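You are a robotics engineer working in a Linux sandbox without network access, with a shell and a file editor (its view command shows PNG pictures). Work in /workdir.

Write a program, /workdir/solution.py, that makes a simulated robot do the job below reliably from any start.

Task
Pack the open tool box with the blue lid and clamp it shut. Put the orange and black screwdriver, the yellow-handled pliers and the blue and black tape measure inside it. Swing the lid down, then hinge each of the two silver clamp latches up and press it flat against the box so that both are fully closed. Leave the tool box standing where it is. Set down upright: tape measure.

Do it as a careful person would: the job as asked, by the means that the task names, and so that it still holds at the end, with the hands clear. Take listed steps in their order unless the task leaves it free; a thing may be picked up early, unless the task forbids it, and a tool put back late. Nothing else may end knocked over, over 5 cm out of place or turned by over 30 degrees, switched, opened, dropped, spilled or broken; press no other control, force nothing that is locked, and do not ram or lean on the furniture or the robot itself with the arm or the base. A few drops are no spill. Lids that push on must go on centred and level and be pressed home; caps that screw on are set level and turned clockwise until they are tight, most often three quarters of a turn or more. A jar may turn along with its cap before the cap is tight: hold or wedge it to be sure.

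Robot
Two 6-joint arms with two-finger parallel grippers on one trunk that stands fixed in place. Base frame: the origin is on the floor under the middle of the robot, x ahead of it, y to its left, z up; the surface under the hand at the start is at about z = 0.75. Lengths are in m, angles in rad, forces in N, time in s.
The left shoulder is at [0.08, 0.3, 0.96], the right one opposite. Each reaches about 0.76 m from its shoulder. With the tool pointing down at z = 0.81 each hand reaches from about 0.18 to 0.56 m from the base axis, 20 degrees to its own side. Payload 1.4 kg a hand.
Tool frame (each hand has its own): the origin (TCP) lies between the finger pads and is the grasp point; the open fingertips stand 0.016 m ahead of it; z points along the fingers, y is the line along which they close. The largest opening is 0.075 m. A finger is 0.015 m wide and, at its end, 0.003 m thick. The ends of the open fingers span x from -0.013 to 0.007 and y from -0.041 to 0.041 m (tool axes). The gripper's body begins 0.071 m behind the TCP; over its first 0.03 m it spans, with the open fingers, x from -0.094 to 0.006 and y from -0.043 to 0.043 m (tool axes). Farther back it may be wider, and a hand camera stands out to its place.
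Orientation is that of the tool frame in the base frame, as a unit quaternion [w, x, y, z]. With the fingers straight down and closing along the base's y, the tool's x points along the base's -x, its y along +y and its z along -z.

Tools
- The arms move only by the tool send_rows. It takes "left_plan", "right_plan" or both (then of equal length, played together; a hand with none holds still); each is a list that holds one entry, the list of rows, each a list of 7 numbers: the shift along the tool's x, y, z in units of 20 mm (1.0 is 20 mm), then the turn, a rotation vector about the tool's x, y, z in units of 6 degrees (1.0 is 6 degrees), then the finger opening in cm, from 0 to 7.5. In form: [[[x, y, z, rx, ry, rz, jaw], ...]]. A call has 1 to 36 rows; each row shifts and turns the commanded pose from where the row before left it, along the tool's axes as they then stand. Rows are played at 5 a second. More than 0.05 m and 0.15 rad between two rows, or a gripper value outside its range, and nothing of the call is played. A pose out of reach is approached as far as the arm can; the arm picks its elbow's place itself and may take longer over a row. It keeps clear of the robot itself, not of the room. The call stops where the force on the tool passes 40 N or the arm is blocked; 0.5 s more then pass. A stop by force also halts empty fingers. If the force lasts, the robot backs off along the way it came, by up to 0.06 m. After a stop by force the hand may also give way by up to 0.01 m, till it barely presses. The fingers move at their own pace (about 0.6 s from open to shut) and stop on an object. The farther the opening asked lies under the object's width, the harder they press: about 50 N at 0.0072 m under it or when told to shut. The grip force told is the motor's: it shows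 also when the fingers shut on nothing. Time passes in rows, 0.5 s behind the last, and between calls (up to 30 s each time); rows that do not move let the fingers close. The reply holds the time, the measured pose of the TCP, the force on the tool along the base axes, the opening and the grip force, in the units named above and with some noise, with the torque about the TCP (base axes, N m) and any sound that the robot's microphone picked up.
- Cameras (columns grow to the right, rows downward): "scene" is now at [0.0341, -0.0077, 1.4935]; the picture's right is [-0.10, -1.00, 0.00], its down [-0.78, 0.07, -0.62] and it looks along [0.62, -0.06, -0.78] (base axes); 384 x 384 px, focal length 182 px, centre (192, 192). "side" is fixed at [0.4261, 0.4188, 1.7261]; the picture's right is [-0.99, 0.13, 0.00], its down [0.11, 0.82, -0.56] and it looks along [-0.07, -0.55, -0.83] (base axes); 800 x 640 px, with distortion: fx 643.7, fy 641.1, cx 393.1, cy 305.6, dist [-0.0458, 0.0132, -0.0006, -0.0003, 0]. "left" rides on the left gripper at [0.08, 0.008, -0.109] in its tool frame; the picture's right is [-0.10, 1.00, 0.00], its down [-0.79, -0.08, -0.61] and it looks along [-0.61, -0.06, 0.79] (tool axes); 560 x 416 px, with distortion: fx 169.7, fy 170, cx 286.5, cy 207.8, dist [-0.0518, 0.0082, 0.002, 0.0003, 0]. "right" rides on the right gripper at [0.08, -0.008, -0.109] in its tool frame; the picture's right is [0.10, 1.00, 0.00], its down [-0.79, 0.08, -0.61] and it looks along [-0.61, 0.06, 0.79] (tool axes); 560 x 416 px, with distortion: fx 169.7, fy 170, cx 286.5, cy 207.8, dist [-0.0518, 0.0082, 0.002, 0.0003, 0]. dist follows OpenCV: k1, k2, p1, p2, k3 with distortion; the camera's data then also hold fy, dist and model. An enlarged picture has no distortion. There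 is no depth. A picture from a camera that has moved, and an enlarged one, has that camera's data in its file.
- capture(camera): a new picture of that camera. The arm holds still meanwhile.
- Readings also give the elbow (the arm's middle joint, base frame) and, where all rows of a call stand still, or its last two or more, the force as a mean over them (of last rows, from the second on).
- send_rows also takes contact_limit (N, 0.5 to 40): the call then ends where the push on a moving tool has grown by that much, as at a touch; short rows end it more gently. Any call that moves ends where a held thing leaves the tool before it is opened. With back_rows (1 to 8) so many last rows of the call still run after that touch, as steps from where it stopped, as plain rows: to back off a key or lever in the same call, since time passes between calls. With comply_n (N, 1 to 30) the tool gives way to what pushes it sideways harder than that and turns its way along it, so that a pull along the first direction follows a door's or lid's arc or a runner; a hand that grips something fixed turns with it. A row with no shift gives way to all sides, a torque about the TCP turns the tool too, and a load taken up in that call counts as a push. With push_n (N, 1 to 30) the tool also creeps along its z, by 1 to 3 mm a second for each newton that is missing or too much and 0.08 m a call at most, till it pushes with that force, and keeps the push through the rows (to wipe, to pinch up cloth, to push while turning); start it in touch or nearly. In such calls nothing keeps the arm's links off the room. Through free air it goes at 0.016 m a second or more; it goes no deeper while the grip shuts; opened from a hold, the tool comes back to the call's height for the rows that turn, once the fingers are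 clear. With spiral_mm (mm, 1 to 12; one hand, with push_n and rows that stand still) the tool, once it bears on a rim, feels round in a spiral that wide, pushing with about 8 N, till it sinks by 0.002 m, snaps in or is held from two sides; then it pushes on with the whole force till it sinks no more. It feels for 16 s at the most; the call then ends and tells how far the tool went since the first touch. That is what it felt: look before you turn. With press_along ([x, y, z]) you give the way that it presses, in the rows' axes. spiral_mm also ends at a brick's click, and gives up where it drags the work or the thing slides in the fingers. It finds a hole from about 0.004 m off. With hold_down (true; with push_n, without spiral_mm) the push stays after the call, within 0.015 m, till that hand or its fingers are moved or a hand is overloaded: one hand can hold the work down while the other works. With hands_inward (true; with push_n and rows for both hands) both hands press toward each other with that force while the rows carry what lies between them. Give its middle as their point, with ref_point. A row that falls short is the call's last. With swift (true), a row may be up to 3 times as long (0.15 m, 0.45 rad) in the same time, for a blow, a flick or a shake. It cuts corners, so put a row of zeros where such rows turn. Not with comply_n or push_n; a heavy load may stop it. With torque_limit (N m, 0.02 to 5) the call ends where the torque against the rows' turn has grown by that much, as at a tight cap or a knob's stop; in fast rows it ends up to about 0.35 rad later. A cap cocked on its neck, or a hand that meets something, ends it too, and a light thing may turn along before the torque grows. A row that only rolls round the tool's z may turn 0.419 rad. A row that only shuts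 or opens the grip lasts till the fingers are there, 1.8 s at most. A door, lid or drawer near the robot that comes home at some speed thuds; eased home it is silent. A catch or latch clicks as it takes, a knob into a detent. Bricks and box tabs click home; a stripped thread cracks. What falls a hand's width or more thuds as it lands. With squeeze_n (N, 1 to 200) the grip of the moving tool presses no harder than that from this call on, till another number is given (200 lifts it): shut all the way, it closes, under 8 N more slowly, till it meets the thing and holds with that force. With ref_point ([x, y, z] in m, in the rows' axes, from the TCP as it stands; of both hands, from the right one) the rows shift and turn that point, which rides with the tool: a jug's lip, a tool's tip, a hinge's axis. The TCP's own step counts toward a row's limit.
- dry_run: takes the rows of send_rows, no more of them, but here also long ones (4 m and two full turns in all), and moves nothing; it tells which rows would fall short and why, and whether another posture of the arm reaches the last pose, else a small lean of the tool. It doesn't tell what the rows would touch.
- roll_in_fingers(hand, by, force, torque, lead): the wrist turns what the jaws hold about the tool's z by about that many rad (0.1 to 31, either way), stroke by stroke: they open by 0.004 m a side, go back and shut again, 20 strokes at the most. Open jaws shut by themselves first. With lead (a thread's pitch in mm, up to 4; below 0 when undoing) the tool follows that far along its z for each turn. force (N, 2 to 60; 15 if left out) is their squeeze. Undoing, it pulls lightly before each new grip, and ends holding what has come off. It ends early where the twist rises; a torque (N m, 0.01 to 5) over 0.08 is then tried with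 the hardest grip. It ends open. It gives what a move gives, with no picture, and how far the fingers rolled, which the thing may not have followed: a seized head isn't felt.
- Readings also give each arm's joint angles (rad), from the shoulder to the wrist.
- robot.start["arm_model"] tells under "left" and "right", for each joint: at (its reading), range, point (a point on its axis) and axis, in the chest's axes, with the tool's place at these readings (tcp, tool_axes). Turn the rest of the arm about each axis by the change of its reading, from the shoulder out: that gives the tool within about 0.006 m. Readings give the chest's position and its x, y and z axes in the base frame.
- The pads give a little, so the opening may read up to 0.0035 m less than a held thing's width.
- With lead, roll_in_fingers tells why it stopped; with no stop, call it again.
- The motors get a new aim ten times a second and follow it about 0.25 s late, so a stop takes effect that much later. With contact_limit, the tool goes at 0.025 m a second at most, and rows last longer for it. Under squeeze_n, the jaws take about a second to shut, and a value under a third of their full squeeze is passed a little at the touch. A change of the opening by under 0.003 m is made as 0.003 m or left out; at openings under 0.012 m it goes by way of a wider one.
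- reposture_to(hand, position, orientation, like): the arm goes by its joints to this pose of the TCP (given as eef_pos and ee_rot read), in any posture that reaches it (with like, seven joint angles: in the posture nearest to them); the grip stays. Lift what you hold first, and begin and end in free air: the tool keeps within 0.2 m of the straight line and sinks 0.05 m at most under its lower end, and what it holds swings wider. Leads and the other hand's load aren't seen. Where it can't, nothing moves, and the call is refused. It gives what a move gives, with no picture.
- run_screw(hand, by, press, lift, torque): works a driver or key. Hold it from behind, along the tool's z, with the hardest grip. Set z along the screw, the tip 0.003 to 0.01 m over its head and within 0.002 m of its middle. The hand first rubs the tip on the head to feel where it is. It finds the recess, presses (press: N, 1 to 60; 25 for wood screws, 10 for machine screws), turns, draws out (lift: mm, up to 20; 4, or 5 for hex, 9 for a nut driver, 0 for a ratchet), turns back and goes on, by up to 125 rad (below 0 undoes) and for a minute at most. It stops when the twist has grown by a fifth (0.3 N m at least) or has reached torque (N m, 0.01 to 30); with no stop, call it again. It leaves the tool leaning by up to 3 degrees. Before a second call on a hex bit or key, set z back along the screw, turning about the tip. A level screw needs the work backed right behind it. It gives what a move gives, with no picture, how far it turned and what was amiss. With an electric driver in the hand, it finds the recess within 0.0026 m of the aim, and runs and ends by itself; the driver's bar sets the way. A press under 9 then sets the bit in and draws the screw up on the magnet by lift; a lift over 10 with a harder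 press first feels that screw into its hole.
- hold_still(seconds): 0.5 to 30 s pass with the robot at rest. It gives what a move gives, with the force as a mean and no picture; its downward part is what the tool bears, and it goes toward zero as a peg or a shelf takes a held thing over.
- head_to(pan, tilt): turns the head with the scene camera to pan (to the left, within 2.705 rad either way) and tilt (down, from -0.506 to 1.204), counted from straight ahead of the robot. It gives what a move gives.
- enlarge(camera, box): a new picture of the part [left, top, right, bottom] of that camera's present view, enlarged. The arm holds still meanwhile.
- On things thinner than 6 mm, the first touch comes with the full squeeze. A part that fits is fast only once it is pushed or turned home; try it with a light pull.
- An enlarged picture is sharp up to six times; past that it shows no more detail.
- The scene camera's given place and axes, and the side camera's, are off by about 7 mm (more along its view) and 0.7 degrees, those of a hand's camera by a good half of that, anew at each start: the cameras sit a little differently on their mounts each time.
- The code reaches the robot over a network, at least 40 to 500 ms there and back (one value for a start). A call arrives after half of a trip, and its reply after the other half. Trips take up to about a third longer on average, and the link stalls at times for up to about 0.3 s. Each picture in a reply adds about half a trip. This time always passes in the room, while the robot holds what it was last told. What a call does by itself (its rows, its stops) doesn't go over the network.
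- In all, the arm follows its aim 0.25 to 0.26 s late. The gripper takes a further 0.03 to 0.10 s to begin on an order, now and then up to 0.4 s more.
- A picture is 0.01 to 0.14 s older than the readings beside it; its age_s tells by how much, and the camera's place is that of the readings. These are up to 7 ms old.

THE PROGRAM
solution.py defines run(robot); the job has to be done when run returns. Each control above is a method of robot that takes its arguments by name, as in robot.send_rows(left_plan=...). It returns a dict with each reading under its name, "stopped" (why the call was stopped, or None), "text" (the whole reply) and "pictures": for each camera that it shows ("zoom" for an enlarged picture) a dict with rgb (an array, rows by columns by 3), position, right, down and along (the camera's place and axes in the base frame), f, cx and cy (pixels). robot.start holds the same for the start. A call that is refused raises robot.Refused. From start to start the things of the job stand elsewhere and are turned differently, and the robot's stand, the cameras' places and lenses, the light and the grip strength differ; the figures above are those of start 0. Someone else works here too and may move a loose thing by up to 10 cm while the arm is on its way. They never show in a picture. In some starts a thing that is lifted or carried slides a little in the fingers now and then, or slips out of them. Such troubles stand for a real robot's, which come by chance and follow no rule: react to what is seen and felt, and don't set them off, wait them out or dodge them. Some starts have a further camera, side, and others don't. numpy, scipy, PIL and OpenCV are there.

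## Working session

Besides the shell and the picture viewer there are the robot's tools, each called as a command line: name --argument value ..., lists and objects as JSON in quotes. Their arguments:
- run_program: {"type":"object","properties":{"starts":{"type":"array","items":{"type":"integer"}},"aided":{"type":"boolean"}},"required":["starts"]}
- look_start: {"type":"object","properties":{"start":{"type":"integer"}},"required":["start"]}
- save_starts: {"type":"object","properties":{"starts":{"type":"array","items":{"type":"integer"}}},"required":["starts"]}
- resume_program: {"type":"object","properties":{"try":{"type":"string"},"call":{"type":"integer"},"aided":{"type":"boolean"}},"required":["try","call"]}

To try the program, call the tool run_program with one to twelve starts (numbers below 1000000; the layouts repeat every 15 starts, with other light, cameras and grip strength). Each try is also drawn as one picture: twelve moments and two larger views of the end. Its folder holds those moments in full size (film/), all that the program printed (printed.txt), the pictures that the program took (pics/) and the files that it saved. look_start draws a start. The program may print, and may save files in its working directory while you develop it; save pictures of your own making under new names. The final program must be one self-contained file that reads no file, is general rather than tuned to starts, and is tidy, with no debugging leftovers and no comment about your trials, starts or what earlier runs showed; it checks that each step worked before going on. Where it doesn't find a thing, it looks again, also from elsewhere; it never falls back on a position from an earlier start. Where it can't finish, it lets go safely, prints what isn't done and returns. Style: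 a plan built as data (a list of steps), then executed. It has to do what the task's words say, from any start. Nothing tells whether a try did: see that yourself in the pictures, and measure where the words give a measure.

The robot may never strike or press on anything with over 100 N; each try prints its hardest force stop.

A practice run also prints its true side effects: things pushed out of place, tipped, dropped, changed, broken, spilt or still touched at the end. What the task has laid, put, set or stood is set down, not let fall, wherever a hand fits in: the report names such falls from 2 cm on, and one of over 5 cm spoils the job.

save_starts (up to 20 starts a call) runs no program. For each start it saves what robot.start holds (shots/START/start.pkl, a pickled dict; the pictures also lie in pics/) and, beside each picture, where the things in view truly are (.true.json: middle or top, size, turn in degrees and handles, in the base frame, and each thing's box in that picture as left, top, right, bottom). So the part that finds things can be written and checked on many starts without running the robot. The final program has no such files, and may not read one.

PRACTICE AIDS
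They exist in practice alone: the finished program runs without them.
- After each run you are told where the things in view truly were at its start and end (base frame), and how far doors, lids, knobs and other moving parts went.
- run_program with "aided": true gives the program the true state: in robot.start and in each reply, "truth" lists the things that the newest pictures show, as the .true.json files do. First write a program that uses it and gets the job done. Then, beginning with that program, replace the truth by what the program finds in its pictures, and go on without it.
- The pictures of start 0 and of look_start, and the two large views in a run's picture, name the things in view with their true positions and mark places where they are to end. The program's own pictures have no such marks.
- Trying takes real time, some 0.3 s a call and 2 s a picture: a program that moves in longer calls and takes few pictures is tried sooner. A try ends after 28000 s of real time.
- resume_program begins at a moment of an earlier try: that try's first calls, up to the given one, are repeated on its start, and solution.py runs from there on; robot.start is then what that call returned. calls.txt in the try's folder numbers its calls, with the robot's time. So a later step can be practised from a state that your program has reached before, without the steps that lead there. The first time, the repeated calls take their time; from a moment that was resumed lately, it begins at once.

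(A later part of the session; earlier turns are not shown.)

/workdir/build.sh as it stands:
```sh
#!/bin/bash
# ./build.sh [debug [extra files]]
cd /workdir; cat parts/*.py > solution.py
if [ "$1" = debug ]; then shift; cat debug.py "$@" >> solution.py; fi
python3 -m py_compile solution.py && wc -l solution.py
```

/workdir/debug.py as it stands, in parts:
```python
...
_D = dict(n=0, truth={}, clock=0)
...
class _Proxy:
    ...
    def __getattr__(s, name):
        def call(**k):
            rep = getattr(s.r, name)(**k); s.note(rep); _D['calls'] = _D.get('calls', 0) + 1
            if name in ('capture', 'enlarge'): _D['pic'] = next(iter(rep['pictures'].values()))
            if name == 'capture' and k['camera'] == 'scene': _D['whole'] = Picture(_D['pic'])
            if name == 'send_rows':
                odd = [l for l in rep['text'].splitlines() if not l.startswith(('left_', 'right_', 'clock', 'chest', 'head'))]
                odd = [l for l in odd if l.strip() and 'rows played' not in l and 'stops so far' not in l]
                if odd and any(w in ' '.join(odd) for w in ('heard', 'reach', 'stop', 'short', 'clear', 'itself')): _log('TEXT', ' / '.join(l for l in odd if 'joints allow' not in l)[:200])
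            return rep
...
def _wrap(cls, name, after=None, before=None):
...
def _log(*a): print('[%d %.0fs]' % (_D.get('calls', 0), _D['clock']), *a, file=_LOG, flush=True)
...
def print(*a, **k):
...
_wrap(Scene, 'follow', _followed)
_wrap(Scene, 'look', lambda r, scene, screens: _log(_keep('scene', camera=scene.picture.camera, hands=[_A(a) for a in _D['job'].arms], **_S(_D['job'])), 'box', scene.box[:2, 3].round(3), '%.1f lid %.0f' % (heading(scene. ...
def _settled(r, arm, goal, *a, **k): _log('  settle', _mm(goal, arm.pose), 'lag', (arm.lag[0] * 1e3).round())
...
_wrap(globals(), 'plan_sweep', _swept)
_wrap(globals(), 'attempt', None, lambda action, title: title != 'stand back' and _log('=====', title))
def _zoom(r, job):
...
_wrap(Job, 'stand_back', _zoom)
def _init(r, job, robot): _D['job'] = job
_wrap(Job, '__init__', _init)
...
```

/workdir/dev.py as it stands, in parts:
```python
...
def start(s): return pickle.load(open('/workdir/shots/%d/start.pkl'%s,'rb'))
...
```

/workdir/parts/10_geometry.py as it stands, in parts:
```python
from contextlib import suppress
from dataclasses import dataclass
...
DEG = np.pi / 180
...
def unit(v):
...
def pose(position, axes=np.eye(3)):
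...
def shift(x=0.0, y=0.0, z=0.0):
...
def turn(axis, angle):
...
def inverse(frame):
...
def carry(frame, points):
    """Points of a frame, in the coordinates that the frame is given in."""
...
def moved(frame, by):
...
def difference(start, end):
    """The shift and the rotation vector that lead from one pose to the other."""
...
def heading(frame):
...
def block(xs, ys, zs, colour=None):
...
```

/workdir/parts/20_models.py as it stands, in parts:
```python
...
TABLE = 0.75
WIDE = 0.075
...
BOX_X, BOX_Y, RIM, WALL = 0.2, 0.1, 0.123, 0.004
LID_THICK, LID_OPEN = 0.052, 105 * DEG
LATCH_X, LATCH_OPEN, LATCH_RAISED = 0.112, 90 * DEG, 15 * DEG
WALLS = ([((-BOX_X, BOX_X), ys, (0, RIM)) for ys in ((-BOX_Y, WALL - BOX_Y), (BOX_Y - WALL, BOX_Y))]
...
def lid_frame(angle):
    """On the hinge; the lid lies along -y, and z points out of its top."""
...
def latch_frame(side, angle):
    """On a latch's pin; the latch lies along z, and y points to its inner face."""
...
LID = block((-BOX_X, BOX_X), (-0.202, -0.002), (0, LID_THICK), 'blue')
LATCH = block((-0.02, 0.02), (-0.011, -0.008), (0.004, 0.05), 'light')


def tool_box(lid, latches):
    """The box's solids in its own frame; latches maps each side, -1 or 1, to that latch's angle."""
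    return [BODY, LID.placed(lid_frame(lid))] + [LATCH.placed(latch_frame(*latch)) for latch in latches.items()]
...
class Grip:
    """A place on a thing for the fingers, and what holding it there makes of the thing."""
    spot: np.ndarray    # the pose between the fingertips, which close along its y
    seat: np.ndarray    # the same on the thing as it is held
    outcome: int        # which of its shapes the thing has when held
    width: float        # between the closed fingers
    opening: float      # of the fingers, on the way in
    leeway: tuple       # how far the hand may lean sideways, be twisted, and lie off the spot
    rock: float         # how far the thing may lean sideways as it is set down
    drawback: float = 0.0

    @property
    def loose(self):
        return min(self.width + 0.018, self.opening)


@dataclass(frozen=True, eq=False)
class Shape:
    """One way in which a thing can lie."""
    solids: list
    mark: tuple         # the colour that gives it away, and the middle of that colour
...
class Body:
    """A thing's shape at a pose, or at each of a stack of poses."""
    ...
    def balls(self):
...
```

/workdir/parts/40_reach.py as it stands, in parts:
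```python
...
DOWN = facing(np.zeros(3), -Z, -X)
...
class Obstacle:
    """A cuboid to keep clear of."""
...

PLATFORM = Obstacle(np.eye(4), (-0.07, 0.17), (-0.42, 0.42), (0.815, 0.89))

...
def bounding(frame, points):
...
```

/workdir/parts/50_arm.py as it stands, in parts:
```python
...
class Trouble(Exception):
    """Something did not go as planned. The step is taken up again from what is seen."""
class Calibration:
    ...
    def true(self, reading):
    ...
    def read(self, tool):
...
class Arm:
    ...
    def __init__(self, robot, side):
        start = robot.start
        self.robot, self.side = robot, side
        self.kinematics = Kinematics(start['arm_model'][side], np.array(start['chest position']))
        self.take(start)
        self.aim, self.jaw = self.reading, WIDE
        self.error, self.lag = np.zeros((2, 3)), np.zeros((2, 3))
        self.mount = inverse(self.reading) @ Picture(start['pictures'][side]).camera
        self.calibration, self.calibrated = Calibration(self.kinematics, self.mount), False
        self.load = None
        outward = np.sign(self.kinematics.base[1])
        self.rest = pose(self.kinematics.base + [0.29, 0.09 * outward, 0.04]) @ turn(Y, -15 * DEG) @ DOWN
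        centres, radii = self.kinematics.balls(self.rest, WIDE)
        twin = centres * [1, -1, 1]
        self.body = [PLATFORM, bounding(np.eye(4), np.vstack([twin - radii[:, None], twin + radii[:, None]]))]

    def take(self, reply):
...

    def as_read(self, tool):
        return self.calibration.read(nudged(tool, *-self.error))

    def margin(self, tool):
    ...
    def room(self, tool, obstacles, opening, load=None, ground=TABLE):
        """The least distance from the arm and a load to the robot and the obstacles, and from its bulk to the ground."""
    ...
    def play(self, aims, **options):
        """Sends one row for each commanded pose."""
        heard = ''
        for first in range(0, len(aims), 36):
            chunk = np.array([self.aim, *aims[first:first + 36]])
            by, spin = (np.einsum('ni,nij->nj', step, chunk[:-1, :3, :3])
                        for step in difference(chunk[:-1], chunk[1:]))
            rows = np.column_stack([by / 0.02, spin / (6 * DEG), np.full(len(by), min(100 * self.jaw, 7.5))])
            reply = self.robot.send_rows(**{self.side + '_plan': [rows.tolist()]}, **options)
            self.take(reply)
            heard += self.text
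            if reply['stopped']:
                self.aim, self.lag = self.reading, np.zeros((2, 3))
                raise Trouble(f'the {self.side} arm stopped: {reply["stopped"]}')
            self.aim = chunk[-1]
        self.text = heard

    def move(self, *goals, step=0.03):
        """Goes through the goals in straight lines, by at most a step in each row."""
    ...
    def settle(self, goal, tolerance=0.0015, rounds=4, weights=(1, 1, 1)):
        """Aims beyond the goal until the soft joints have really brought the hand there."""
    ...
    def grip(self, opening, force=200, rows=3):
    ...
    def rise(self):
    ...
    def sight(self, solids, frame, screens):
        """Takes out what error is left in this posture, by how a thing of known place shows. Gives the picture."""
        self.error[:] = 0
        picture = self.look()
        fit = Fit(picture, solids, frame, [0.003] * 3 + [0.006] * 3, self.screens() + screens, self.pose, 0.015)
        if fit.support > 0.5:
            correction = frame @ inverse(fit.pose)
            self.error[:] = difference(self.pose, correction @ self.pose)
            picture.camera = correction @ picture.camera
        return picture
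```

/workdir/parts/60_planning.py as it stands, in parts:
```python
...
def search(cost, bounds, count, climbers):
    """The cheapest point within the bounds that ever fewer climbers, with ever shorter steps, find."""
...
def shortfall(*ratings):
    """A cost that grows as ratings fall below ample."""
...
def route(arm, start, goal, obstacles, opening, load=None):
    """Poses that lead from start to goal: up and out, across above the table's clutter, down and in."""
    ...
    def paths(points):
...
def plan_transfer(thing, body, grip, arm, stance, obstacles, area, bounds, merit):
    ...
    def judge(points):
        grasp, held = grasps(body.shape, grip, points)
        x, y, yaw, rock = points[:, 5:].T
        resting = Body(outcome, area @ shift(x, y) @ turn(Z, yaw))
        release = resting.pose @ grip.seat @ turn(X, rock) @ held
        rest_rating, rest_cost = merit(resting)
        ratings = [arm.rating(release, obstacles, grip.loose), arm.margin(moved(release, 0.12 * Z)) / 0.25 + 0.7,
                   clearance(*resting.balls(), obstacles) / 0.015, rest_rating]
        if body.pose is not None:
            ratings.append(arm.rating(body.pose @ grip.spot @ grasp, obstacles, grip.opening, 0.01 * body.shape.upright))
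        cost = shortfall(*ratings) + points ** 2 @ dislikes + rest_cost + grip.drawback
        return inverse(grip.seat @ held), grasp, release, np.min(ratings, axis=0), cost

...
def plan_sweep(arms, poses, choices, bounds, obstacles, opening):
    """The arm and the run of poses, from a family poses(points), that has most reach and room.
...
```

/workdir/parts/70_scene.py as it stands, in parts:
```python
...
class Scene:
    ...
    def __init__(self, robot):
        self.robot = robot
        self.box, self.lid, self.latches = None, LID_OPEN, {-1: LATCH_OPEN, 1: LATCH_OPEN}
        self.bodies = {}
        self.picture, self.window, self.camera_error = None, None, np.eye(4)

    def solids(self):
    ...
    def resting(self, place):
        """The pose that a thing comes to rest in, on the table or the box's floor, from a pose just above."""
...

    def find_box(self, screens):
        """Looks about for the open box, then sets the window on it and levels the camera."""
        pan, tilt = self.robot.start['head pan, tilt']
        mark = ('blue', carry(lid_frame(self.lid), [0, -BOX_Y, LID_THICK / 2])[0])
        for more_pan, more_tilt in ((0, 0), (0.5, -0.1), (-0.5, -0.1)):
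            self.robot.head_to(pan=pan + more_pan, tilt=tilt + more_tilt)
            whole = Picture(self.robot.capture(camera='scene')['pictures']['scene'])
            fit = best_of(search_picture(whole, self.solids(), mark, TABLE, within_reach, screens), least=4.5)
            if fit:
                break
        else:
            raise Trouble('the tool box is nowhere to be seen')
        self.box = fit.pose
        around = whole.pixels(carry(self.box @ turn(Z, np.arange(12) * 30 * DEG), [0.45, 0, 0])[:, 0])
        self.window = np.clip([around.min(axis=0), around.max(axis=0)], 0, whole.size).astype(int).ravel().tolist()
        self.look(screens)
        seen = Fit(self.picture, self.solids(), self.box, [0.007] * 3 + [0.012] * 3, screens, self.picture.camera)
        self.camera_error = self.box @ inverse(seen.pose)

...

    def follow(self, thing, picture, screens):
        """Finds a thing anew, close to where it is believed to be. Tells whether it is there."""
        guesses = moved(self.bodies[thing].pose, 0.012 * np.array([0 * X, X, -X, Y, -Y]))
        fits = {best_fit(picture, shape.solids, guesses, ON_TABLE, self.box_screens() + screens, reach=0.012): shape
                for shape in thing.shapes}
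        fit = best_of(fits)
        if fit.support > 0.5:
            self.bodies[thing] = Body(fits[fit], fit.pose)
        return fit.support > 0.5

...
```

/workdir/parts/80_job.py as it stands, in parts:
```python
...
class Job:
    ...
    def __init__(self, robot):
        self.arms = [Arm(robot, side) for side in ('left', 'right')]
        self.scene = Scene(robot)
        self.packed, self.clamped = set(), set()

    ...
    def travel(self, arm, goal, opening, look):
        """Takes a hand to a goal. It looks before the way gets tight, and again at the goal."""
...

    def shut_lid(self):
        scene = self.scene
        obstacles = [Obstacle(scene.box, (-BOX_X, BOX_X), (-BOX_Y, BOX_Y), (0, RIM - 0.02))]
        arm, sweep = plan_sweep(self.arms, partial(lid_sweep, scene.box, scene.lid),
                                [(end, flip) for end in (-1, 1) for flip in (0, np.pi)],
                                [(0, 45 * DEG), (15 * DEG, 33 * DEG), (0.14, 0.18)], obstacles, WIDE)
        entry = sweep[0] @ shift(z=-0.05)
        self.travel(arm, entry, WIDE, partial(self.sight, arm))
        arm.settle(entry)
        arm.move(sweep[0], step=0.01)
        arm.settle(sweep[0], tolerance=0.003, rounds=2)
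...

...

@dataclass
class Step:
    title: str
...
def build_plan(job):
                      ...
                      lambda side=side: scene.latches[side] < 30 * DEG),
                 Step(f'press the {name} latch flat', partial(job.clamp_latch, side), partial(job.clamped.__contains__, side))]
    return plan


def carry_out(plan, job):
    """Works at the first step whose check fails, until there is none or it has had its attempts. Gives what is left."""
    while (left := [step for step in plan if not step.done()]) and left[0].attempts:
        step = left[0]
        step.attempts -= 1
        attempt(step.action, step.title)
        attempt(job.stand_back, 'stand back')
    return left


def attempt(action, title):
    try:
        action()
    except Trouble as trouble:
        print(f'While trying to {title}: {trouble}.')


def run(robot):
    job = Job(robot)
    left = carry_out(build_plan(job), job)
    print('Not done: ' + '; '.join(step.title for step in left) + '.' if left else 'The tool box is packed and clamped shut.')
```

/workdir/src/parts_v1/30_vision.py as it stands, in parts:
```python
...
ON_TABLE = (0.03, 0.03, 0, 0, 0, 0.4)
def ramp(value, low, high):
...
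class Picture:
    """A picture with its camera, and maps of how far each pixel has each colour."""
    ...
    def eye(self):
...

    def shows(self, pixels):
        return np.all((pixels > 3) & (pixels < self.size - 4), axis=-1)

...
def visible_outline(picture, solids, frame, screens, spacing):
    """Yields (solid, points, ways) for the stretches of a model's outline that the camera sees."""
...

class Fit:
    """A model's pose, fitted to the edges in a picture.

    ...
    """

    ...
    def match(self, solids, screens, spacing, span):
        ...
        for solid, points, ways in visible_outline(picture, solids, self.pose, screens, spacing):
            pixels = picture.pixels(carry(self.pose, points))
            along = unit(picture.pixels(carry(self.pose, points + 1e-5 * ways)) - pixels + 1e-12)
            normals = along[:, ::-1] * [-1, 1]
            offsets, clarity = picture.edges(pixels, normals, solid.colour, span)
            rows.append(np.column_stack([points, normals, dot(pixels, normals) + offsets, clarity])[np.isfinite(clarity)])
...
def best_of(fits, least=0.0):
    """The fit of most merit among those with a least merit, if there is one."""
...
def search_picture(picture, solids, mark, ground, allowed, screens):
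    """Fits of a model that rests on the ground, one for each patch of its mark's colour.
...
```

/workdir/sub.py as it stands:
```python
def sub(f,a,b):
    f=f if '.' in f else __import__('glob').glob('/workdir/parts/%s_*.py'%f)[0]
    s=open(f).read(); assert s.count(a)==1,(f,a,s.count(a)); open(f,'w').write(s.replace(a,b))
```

View /workdir/v/a.png

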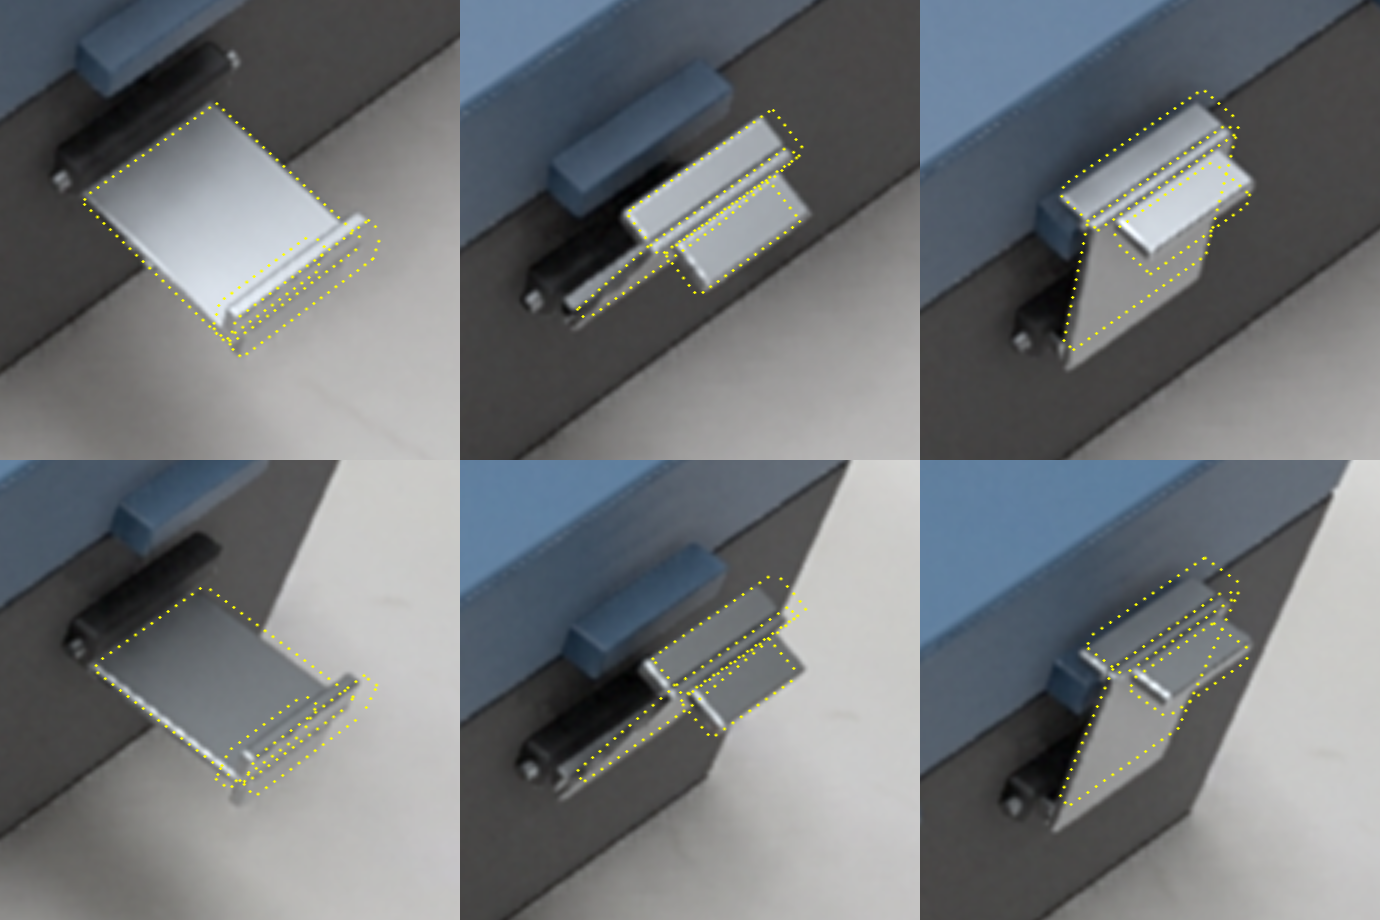

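```bash
cd /workdir && export OMP_NUM_THREADS=1 OPENBLAS_NUM_THREADS=1; cp -r parts src/parts_v2; cat > t8.py <<'E'
from sub import sub
# latch model
sub('20',"""LATCH = block((-0.02, 0.02), (-0.011, -0.008), (0.004, 0.05), 'light')
""","""LATCH = block((-0.02, 0.02), (-0.011, -0.008), (0.004, 0.05), 'light')
LATCH_PARTS = [block((-0.019, 0.019), (-0.0125, -0.0085), (0.0025, 0.051), 'light'),
               block((-0.019, 0.019), (-0.0125, 0), (0.048, 0.051), 'light'),
               block((-0.016, 0.016), (-0.021, -0.0125), (0.044, 0.047), 'light')]
""")
sub('30','''    def shows(self, pixels):
''','''    def across(self, frame, points, ways):
        """The pixels of points on a model's outline, and the outline's normals there."""
        pixels = self.pixels(carry(frame, points))
        along = unit(self.pixels(carry(frame, points + 1e-5 * ways)) - pixels + 1e-12)
        return pixels, along[:, ::-1] * [-1, 1]

    def shows(self, pixels):
''')
sub('30','''            pixels = picture.pixels(carry(self.pose, points))
            along = unit(picture.pixels(carry(self.pose, points + 1e-5 * ways)) - pixels + 1e-12)
            normals = along[:, ::-1] * [-1, 1]
''','''            pixels, normals = picture.across(self.pose, points, ways)
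''')
sub('30','''class Fit:
''','''def contrast(picture, solids, frame):
    """How far edges between any colours bear out a model's outline (0 to 1). This serves for shiny metal."""
    steps = [0.0]
    for _, points, ways in visible_outline(picture, solids, frame, (), 2 / picture.focal[0]):
        pixels, normals = picture.across(frame, points, ways)
        outer, inner = np.log(picture.read(picture.rgb, np.array([pixels + 1.5 * normals, pixels - 1.5 * normals])) + 0.06)
        steps.extend(np.linalg.norm(outer - inner, axis=1))
    return ramp(np.array(steps), 0.05, 0.35).mean()


class Fit:
''')
# platform
sub('40',"PLATFORM = Obstacle(np.eye(4), (-0.07, 0.17), (-0.42, 0.42), (0.815, 0.89))","PLATFORM = (-0.07, 0.17), (-0.42, 0.42), (0.815, 0.89)")
sub('50',"""        self.body = [PLATFORM, bounding(np.eye(4), np.vstack([twin - radii[:, None], twin + radii[:, None]]))]
""","""        self.twin = bounding(np.eye(4), np.vstack([twin - radii[:, None], twin + radii[:, None]]))
""")
sub('50','''    def as_read(self, tool):
''','''    @property
    def body(self):
        """The other arm at rest and the robot's platform: where it is, and where the arm's own guard takes it to be."""
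        beside = shift(0.25, self.kinematics.base[1] / 2, 0.8) @ DOWN
        drift = difference(beside, self.calibration.true(beside))[0]
        return [self.twin] + [Obstacle(pose(by), *PLATFORM) for by in (self.calibration.base - 0.01 * X, drift)]

    def as_read(self, tool):
''')
sub('50',"""            if reply['stopped']:
                self.aim, self.lag = self.reading, np.zeros((2, 3))
                raise Trouble(f'the {self.side} arm stopped: {reply["stopped"]}')
""","""            if reply['stopped'] or 'out of reach' in self.text:
                self.aim, self.lag = self.reading, np.zeros((2, 3))
                raise Trouble(f'the {self.side} arm stopped: {reply["stopped"] or "out of reach"}')
""")
sub('50',"""            picture.camera = correction @ picture.camera
        return picture
""","""            picture.camera = correction @ picture.camera
        elif fit.support < 0.15 and fit.count >= 40 and not self.load:
            raise Trouble(f'the {self.side} hand has lost its bearings')
        return picture
""")
# release with sink
sub('60',"""        release = resting.pose @ grip.seat @ turn(X, rock) @ held
""","""        rocked = grip.seat @ turn(X, rock)
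        centres, radii = Body(outcome, rocked @ inverse(grip.seat)).balls()
        sink = (outcome.balls[:, 2] - radii).min() - (centres[..., 2] - radii).min(axis=1)
        release = shift(z=sink) @ resting.pose @ rocked @ held
""")
sub('60',"""        cost = shortfall(*ratings) + points ** 2 @ dislikes + rest_cost + grip.drawback
""","""        cost = shortfall(*ratings) + points ** 2 @ dislikes + (sink / 0.03) ** 2 + rest_cost + grip.drawback
""")
# scene
sub('70',"""        self.picture, self.window, self.camera_error = None, None, np.eye(4)
""","""        self.whole, self.picture, self.window, self.camera_error = None, None, None, np.eye(4)
""")
a=open('parts/70_scene.py').read()
i,j=a.index('    def find_box'),a.index('    def follow')
a=a[:i]+'''    def close_up(self, window):
        window = np.clip(window, 0, self.whole.size).astype(int).ravel().tolist()
        picture = Picture(self.robot.enlarge(camera='scene', box=window)['pictures']['zoom'])
        picture.camera = self.camera_error @ picture.camera
        return picture

    def search_box(self, picture, screens):
        mark = ('blue', carry(lid_frame(self.lid), [0, -BOX_Y, LID_THICK / 2])[0])
        return best_of(search_picture(picture, self.solids(), mark, TABLE, within_reach, screens), least=4.5)

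    def find_box(self, screens):
        """Looks about for the open box, then sets the window on it and levels the camera."""
        pan, tilt = self.robot.start['head pan, tilt']
        for more_pan, more_tilt in ((0, 0), (0.5, -0.1), (-0.5, -0.1)):
            self.robot.head_to(pan=pan + more_pan, tilt=tilt + more_tilt)
            self.whole = Picture(self.robot.capture(camera='scene')['pictures']['scene'])
            if fit := self.search_box(self.whole, screens):
                break
        else:
            raise Trouble('the tool box is nowhere to be seen')
        self.box = fit.pose
        around = self.whole.pixels(carry(self.box @ turn(Z, np.arange(12) * 30 * DEG), [0.45, 0, 0])[:, 0])
        self.window = [around.min(axis=0), around.max(axis=0)]
        self.look(screens)
        seen = Fit(self.picture, self.solids(), self.box, [0.007] * 3 + [0.012] * 3, screens, self.picture.camera)
        self.camera_error = self.box @ inverse(seen.pose)

    def look(self, screens):
        """Takes a picture, and finds the box in it with the angles of its lid and, once that is shut, its latches."""
        def fit_box(guess):
            fits = {Fit(self.picture, tool_box(lid, self.latches), guess, ON_TABLE, screens, reach=0.03): lid
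                    for lid in np.linspace(0, LID_OPEN, 8)}
            return max(fits.items(), key=lambda item: item[0].support)

        self.picture = self.close_up(self.window)
        fit, lid = fit_box(self.box)
        if fit.support < 0.6 and (elsewhere := self.search_box(self.picture, screens)):
            fit, lid = max((fit, lid), fit_box(elsewhere.pose), key=lambda item: item[0].support)
        if fit.support < 0.3:
            raise Trouble('the tool box does not show clearly')
        self.lid = lid
        self.box = Fit(self.picture, self.solids(), fit.pose, ON_TABLE, screens, reach=0.01).pose
        if lid == 0:
            self.latches = {side: self.latch_angle(side) for side in self.latches}

    def latch_angle(self, side):
        picture = self.close_up(self.whole.pixels(carry(self.box, [side * LATCH_X, -0.12, 0.11])) + [[-32], [32]])
        angle = max(np.linspace(0, LATCH_OPEN, 37),
                    key=lambda angle: contrast(picture, LATCH_PARTS, self.box @ latch_frame(side, angle)))
        return LATCH_OPEN if angle > 80 * DEG else angle

'''+a[j:]
open('parts/70_scene.py','w').write(a)
a=open('parts/80_job.py').read()
i,j=a.index('    def shut_lid'),a.index('@dataclass\nclass Step')
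a=a[:i]+'''    @contextmanager
    def at_work(self, arm, entry, opening):
        """Brings an open hand up to the lid or a latch. If the work there goes wrong, it lets go and backs off."""
        arm.jaw = opening
        self.travel(arm, entry, opening, partial(self.sight, arm))
        arm.settle(entry)
        try:
            yield
        except Trouble:
            arm.grip(opening, rows=4)
            arm.move(arm.pose @ shift(z=-0.05), step=0.008)
            raise

    def shut_lid(self):
        scene = self.scene
        obstacles = [Obstacle(scene.box, (-BOX_X, BOX_X), (-BOX_Y, BOX_Y), (0, RIM - 0.02))]
        arm, sweep = plan_sweep(self.arms, partial(lid_sweep, scene.box, scene.lid),
                                [(end, flip) for end in (-1, 1) for flip in (0, np.pi)],
                                [(0, 45 * DEG), (15 * DEG, 33 * DEG), (0.14, 0.18)], obstacles, WIDE)
        with self.at_work(arm, sweep[0] @ shift(z=-0.05), WIDE):
            arm.move(sweep[0], step=0.01)
            arm.settle(sweep[0], tolerance=0.003, rounds=2)
            for stretch in np.split(sweep[1:], [4, 7, 10]):
                arm.move(*stretch, step=0.008)
                arm.settle(stretch[-1], tolerance=0.003, rounds=2)
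            scene.lid = 0
            away = -unit(sweep[-1][:3, 2] * [1, 1, 0])
            arm.move(moved(sweep[-1], 0.04 * away), step=0.003)
            arm.move(moved(sweep[-1], 0.08 * away + 0.02 * Z), step=0.01)

    def raise_latch(self, side):
        scene, opening = self.scene, 0.064
        obstacles = [Obstacle(scene.box, (-BOX_X, BOX_X), (0.01 - BOX_Y, BOX_Y), (0, RIM + LID_THICK))]
        arm, sweep = plan_sweep(self.arms, partial(lifting_sweep, scene.box, side, scene.latches[side]), [(0,), (np.pi,)],
                                [(20 * DEG, 80 * DEG), (20 * DEG, 70 * DEG), (-10 * DEG, 10 * DEG)], obstacles, opening)
        with self.at_work(arm, sweep[0] @ shift(z=-0.035), opening):
            arm.move(sweep[0], step=0.008)
            arm.settle(sweep[0])
            arm.grip(0, force=6, rows=8)
            if abs(arm.opening - LATCH_WIDTH) > 0.006:
                raise Trouble('the fingers missed the latch')
            for stretch in np.split(sweep[1:], 3):
                arm.move(*stretch, step=0.005)
                arm.settle(stretch[-1], tolerance=0.003, rounds=2)
            scene.latches[side] = LATCH_RAISED
            arm.grip(opening, rows=4)
            arm.move(arm.pose @ shift(z=-0.04), step=0.01)

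    def clamp_latch(self, side):
        arm, sweep = plan_sweep(self.arms, partial(clamping_sweep, self.scene.box, side), [(0,), (np.pi,)],
                                [(31 * DEG, 39 * DEG)], [], WIDE)
        with self.at_work(arm, sweep[0], WIDE):
            for goal in sweep[1:]:
                arm.move(goal, step=0.005)
                arm.settle(goal, tolerance=0.002, rounds=2)
            for force in (8, 14, 20, 26, 33, 40, 50):
                arm.grip(0, force=force, rows=5)
                if 'click' in arm.text:
                    break
            self.pressed.add(side)
            arm.grip(WIDE, rows=4)
            arm.move(*sweep[1::-1], step=0.008)


'''+a[j:]
open('parts/80_job.py','w').write(a)
sub('80',"self.packed, self.clamped = set(), set()","self.packed, self.pressed = set(), set()")
sub('80',"""partial(job.clamp_latch, side), partial(job.clamped.__contains__, side))]""","""partial(job.clamp_latch, side),
                      lambda side=side: side in job.pressed and scene.latches[side] < 6 * DEG)]""")
a=open('parts/80_job.py').read()
i,j=a.index('def carry_out'),a.index('def run(')
a=a[:i]+'''def carry_out(plan, job):
    """Works at the first step whose check fails, until there is none or it has had its attempts. Gives what is left."""
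    def attempt(action, title):
        try:
            action()
        except (Trouble, job.robot.Refused) as trouble:
            print(f'While trying to {title}: {trouble}.')
            return False
        return True

    while (left := [step for step in plan if not step.done()]) and left[0].attempts:
        step = left[0]
        step.attempts -= 1
        attempt(step.action, step.title)
        if not any(attempt(job.stand_back, 'stand back') for _ in range(3)):
            break
    return left


'''+a[j:]
open('parts/80_job.py','w').write(a)
sub('80',"        self.arms = [Arm(robot","        self.robot = robot\n        self.arms = [Arm(robot")
sub('20',"LATCH_X, LATCH_OPEN, LATCH_RAISED = 0.112, 90 * DEG, 15 * DEG","LATCH_X, LATCH_WIDTH, LATCH_OPEN, LATCH_RAISED = 0.112, 0.04, 90 * DEG, 15 * DEG")
sub('10',"from contextlib import suppress","from contextlib import contextmanager, suppress")
# debug
a=open('debug.py').read()
i,j=a.index("_wrap(globals(), 'attempt'"),a.index("def _init(")
a=a[:i]+'''def _plan(plan, job):
    for st in plan:
        def act(st=st, f=st.action): _log('=====', st.title); f()
        st.action = act
_wrap(globals(), 'build_plan', _plan)
'''+a[j:]
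a=a.replace("'%.1f lid %.0f' % (heading(scene.box) / DEG, scene.lid / DEG)","'%.1f lid %.0f latches %.1f %.1f' % (heading(scene.box) / DEG, scene.lid / DEG, scene.latches[-1] / DEG, scene.latches[1] / DEG)")
a=a.replace("if name in ('capture', 'enlarge'): _D['pic']","if name == 'capture' or name == 'enlarge' and k['box'][2] - k['box'][0] > 70: _D['pic']")
open('debug.py','w').write(a)
E
grep -n "import suppress" parts/*; python3 t8.py && ./build.sh debug && python3 t.py 6:0 6:4 6:-4 2>&1 | cut -c1-200
```

```text
parts/10_geometry.py:1:from contextlib import suppress
1625 solution.py
6:0 scre g0 right r 0.60 c 1.00 z [-0.6  -0.38 -0.7 ] y [ 0.45 -0.89  0.09] rest [112  33   4] y172 2s | m0.24 r1 | m0.36 r10 | m0.38 r32
6:0 plie g1 left r 0.82 c 1.46 z [ 0.46 -0.03 -0.88] y [-0.17  0.98 -0.12] rest [-135 -230    4] y-51 17s | m0.13 r3 | m0.14 r4 | m0.34 r22
6:0 plie g0 right r 1.10 c 0.26 z [ 0.02 -0.01 -1.  ] y [-0.04  1.   -0.02] rest [  8 -21   4] y167 2s | m0.31 r18 | m0.28 r21 | m0.27 r22
6:0 tape g0 right r 1.07 c 0.21 z [-0.08  0.34 -0.94] y [-0.   -0.94 -0.34] rest [-137  -20    4] y-157 2s | m0.33 r6 | m0.21 r21 | m0.38 r33
6:4 scre g0 right r 0.42 c 1.35 z [-0.61 -0.37 -0.7 ] y [ 0.43 -0.9   0.11] rest [73 37  4] y-174 8s | m0.20 r-5 | m0.30 r5 | m0.45 r32
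6:4 plie g1 right r 0.69 c 1.77 z [-0.55  0.37 -0.75] y [-0.16 -0.93 -0.34] rest [  59 -239    0] y-138 17s | m0.16 r20 | m0.18 r9 | m0.45 r50
6:4 plie g0 right r 0.68 c 0.65 z [-0.44 -0.   -0.9 ] y [-0.02 -1.    0.01] rest [  2 -36   6] y-177 2s | m0.46 r34 | m0.39 r20 | m0.45 r21
6:4 tape g0 right r 1.07 c 0.22 z [-0.11  0.34 -0.93] y [-0.   -0.94 -0.34] rest [-136  -10    4] y-165 2s | m0.39 r6 | m0.43 r20 | m0.40 r34
6:-4 scre g0 right r 0.66 c 0.93 z [-0.59 -0.41 -0.7 ] y [ 0.46 -0.88  0.13] rest [115  43   5] y176 2s | m0.29 r2 | m0.42 r11 | m0.30 r32
6:-4 plie g1 left r 0.65 c 1.52 z [ 0.42  0.11 -0.9 ] y [-0.16  0.99  0.05] rest [-135 -216    4] y-56 17s | m0.16 r2 | carry FAIL | m0.30 r25
6:-4 plie g0 right r 1.13 c 0.17 z [-0.21 -0.04 -0.98] y [-0.02  1.   -0.04] rest [ 17 -18   4] y160 2s | m0.32 r19 | m0.21 r12 | m0.30 r20
6:-4 tape g0 right r 1.07 c 0.21 z [-0.1   0.34 -0.93] y [-0.   -0.94 -0.34] rest [-135  -17    4] y-163 2s | m0.32 r6 | m0.36 r22 | m0.30 r33
```

```bash
cd /workdir && export OMP_NUM_THREADS=1 OPENBLAS_NUM_THREADS=1; cat > t8.py <<'E'
from sub import sub
sub('60',"""    best = search(cost, via + via + [(-0.12, 0.12), (-0.12, 0.12), (0, 0.12), (0, 1)], count=300, climbers=12)
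    path = paths(best[None])[0][0]
    poses = np.array([start, goal, *path])
    for spare, wanted in ((arm.margin(poses), 0.05), (arm.room(poses, obstacles, opening, load), 0.005)):
        if spare.min() < min(*spare[:2], wanted) - wanted:
            raise Trouble(f'there is no clear way for the {arm.side} arm')
    return path
""","""    for climbers in (12, 24, 48):
        best = search(cost, via + via + [(-0.12, 0.12), (-0.12, 0.12), (0, 0.12), (0, 1)], 25 * climbers, climbers)
        path = paths(best[None])[0][0]
        poses = np.array([start, goal, *path])
        spares = (arm.margin(poses) - 0.03, 0.02), (arm.room(poses, obstacles, opening, load), 0.005)
        if all(spare.min() > min(spare[:2].min() - leeway, 0) for spare, leeway in spares):
            return path
    raise Trouble(f'there is no clear way for the {arm.side} arm')
""")
sub('80',"""            else:
                arm.move(*route(arm, arm.pose, arm.rest, self.scene.obstacles(), arm.opening))
""","""            else:
                try:
                    path = route(arm, arm.pose, arm.rest, self.scene.obstacles(), arm.opening)
                except Trouble:
                    arm.rise()
                    raise
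                arm.move(*path)
""")
E
python3 t8.py && ./build.sh debug
```

```text
1631 solution.py
```

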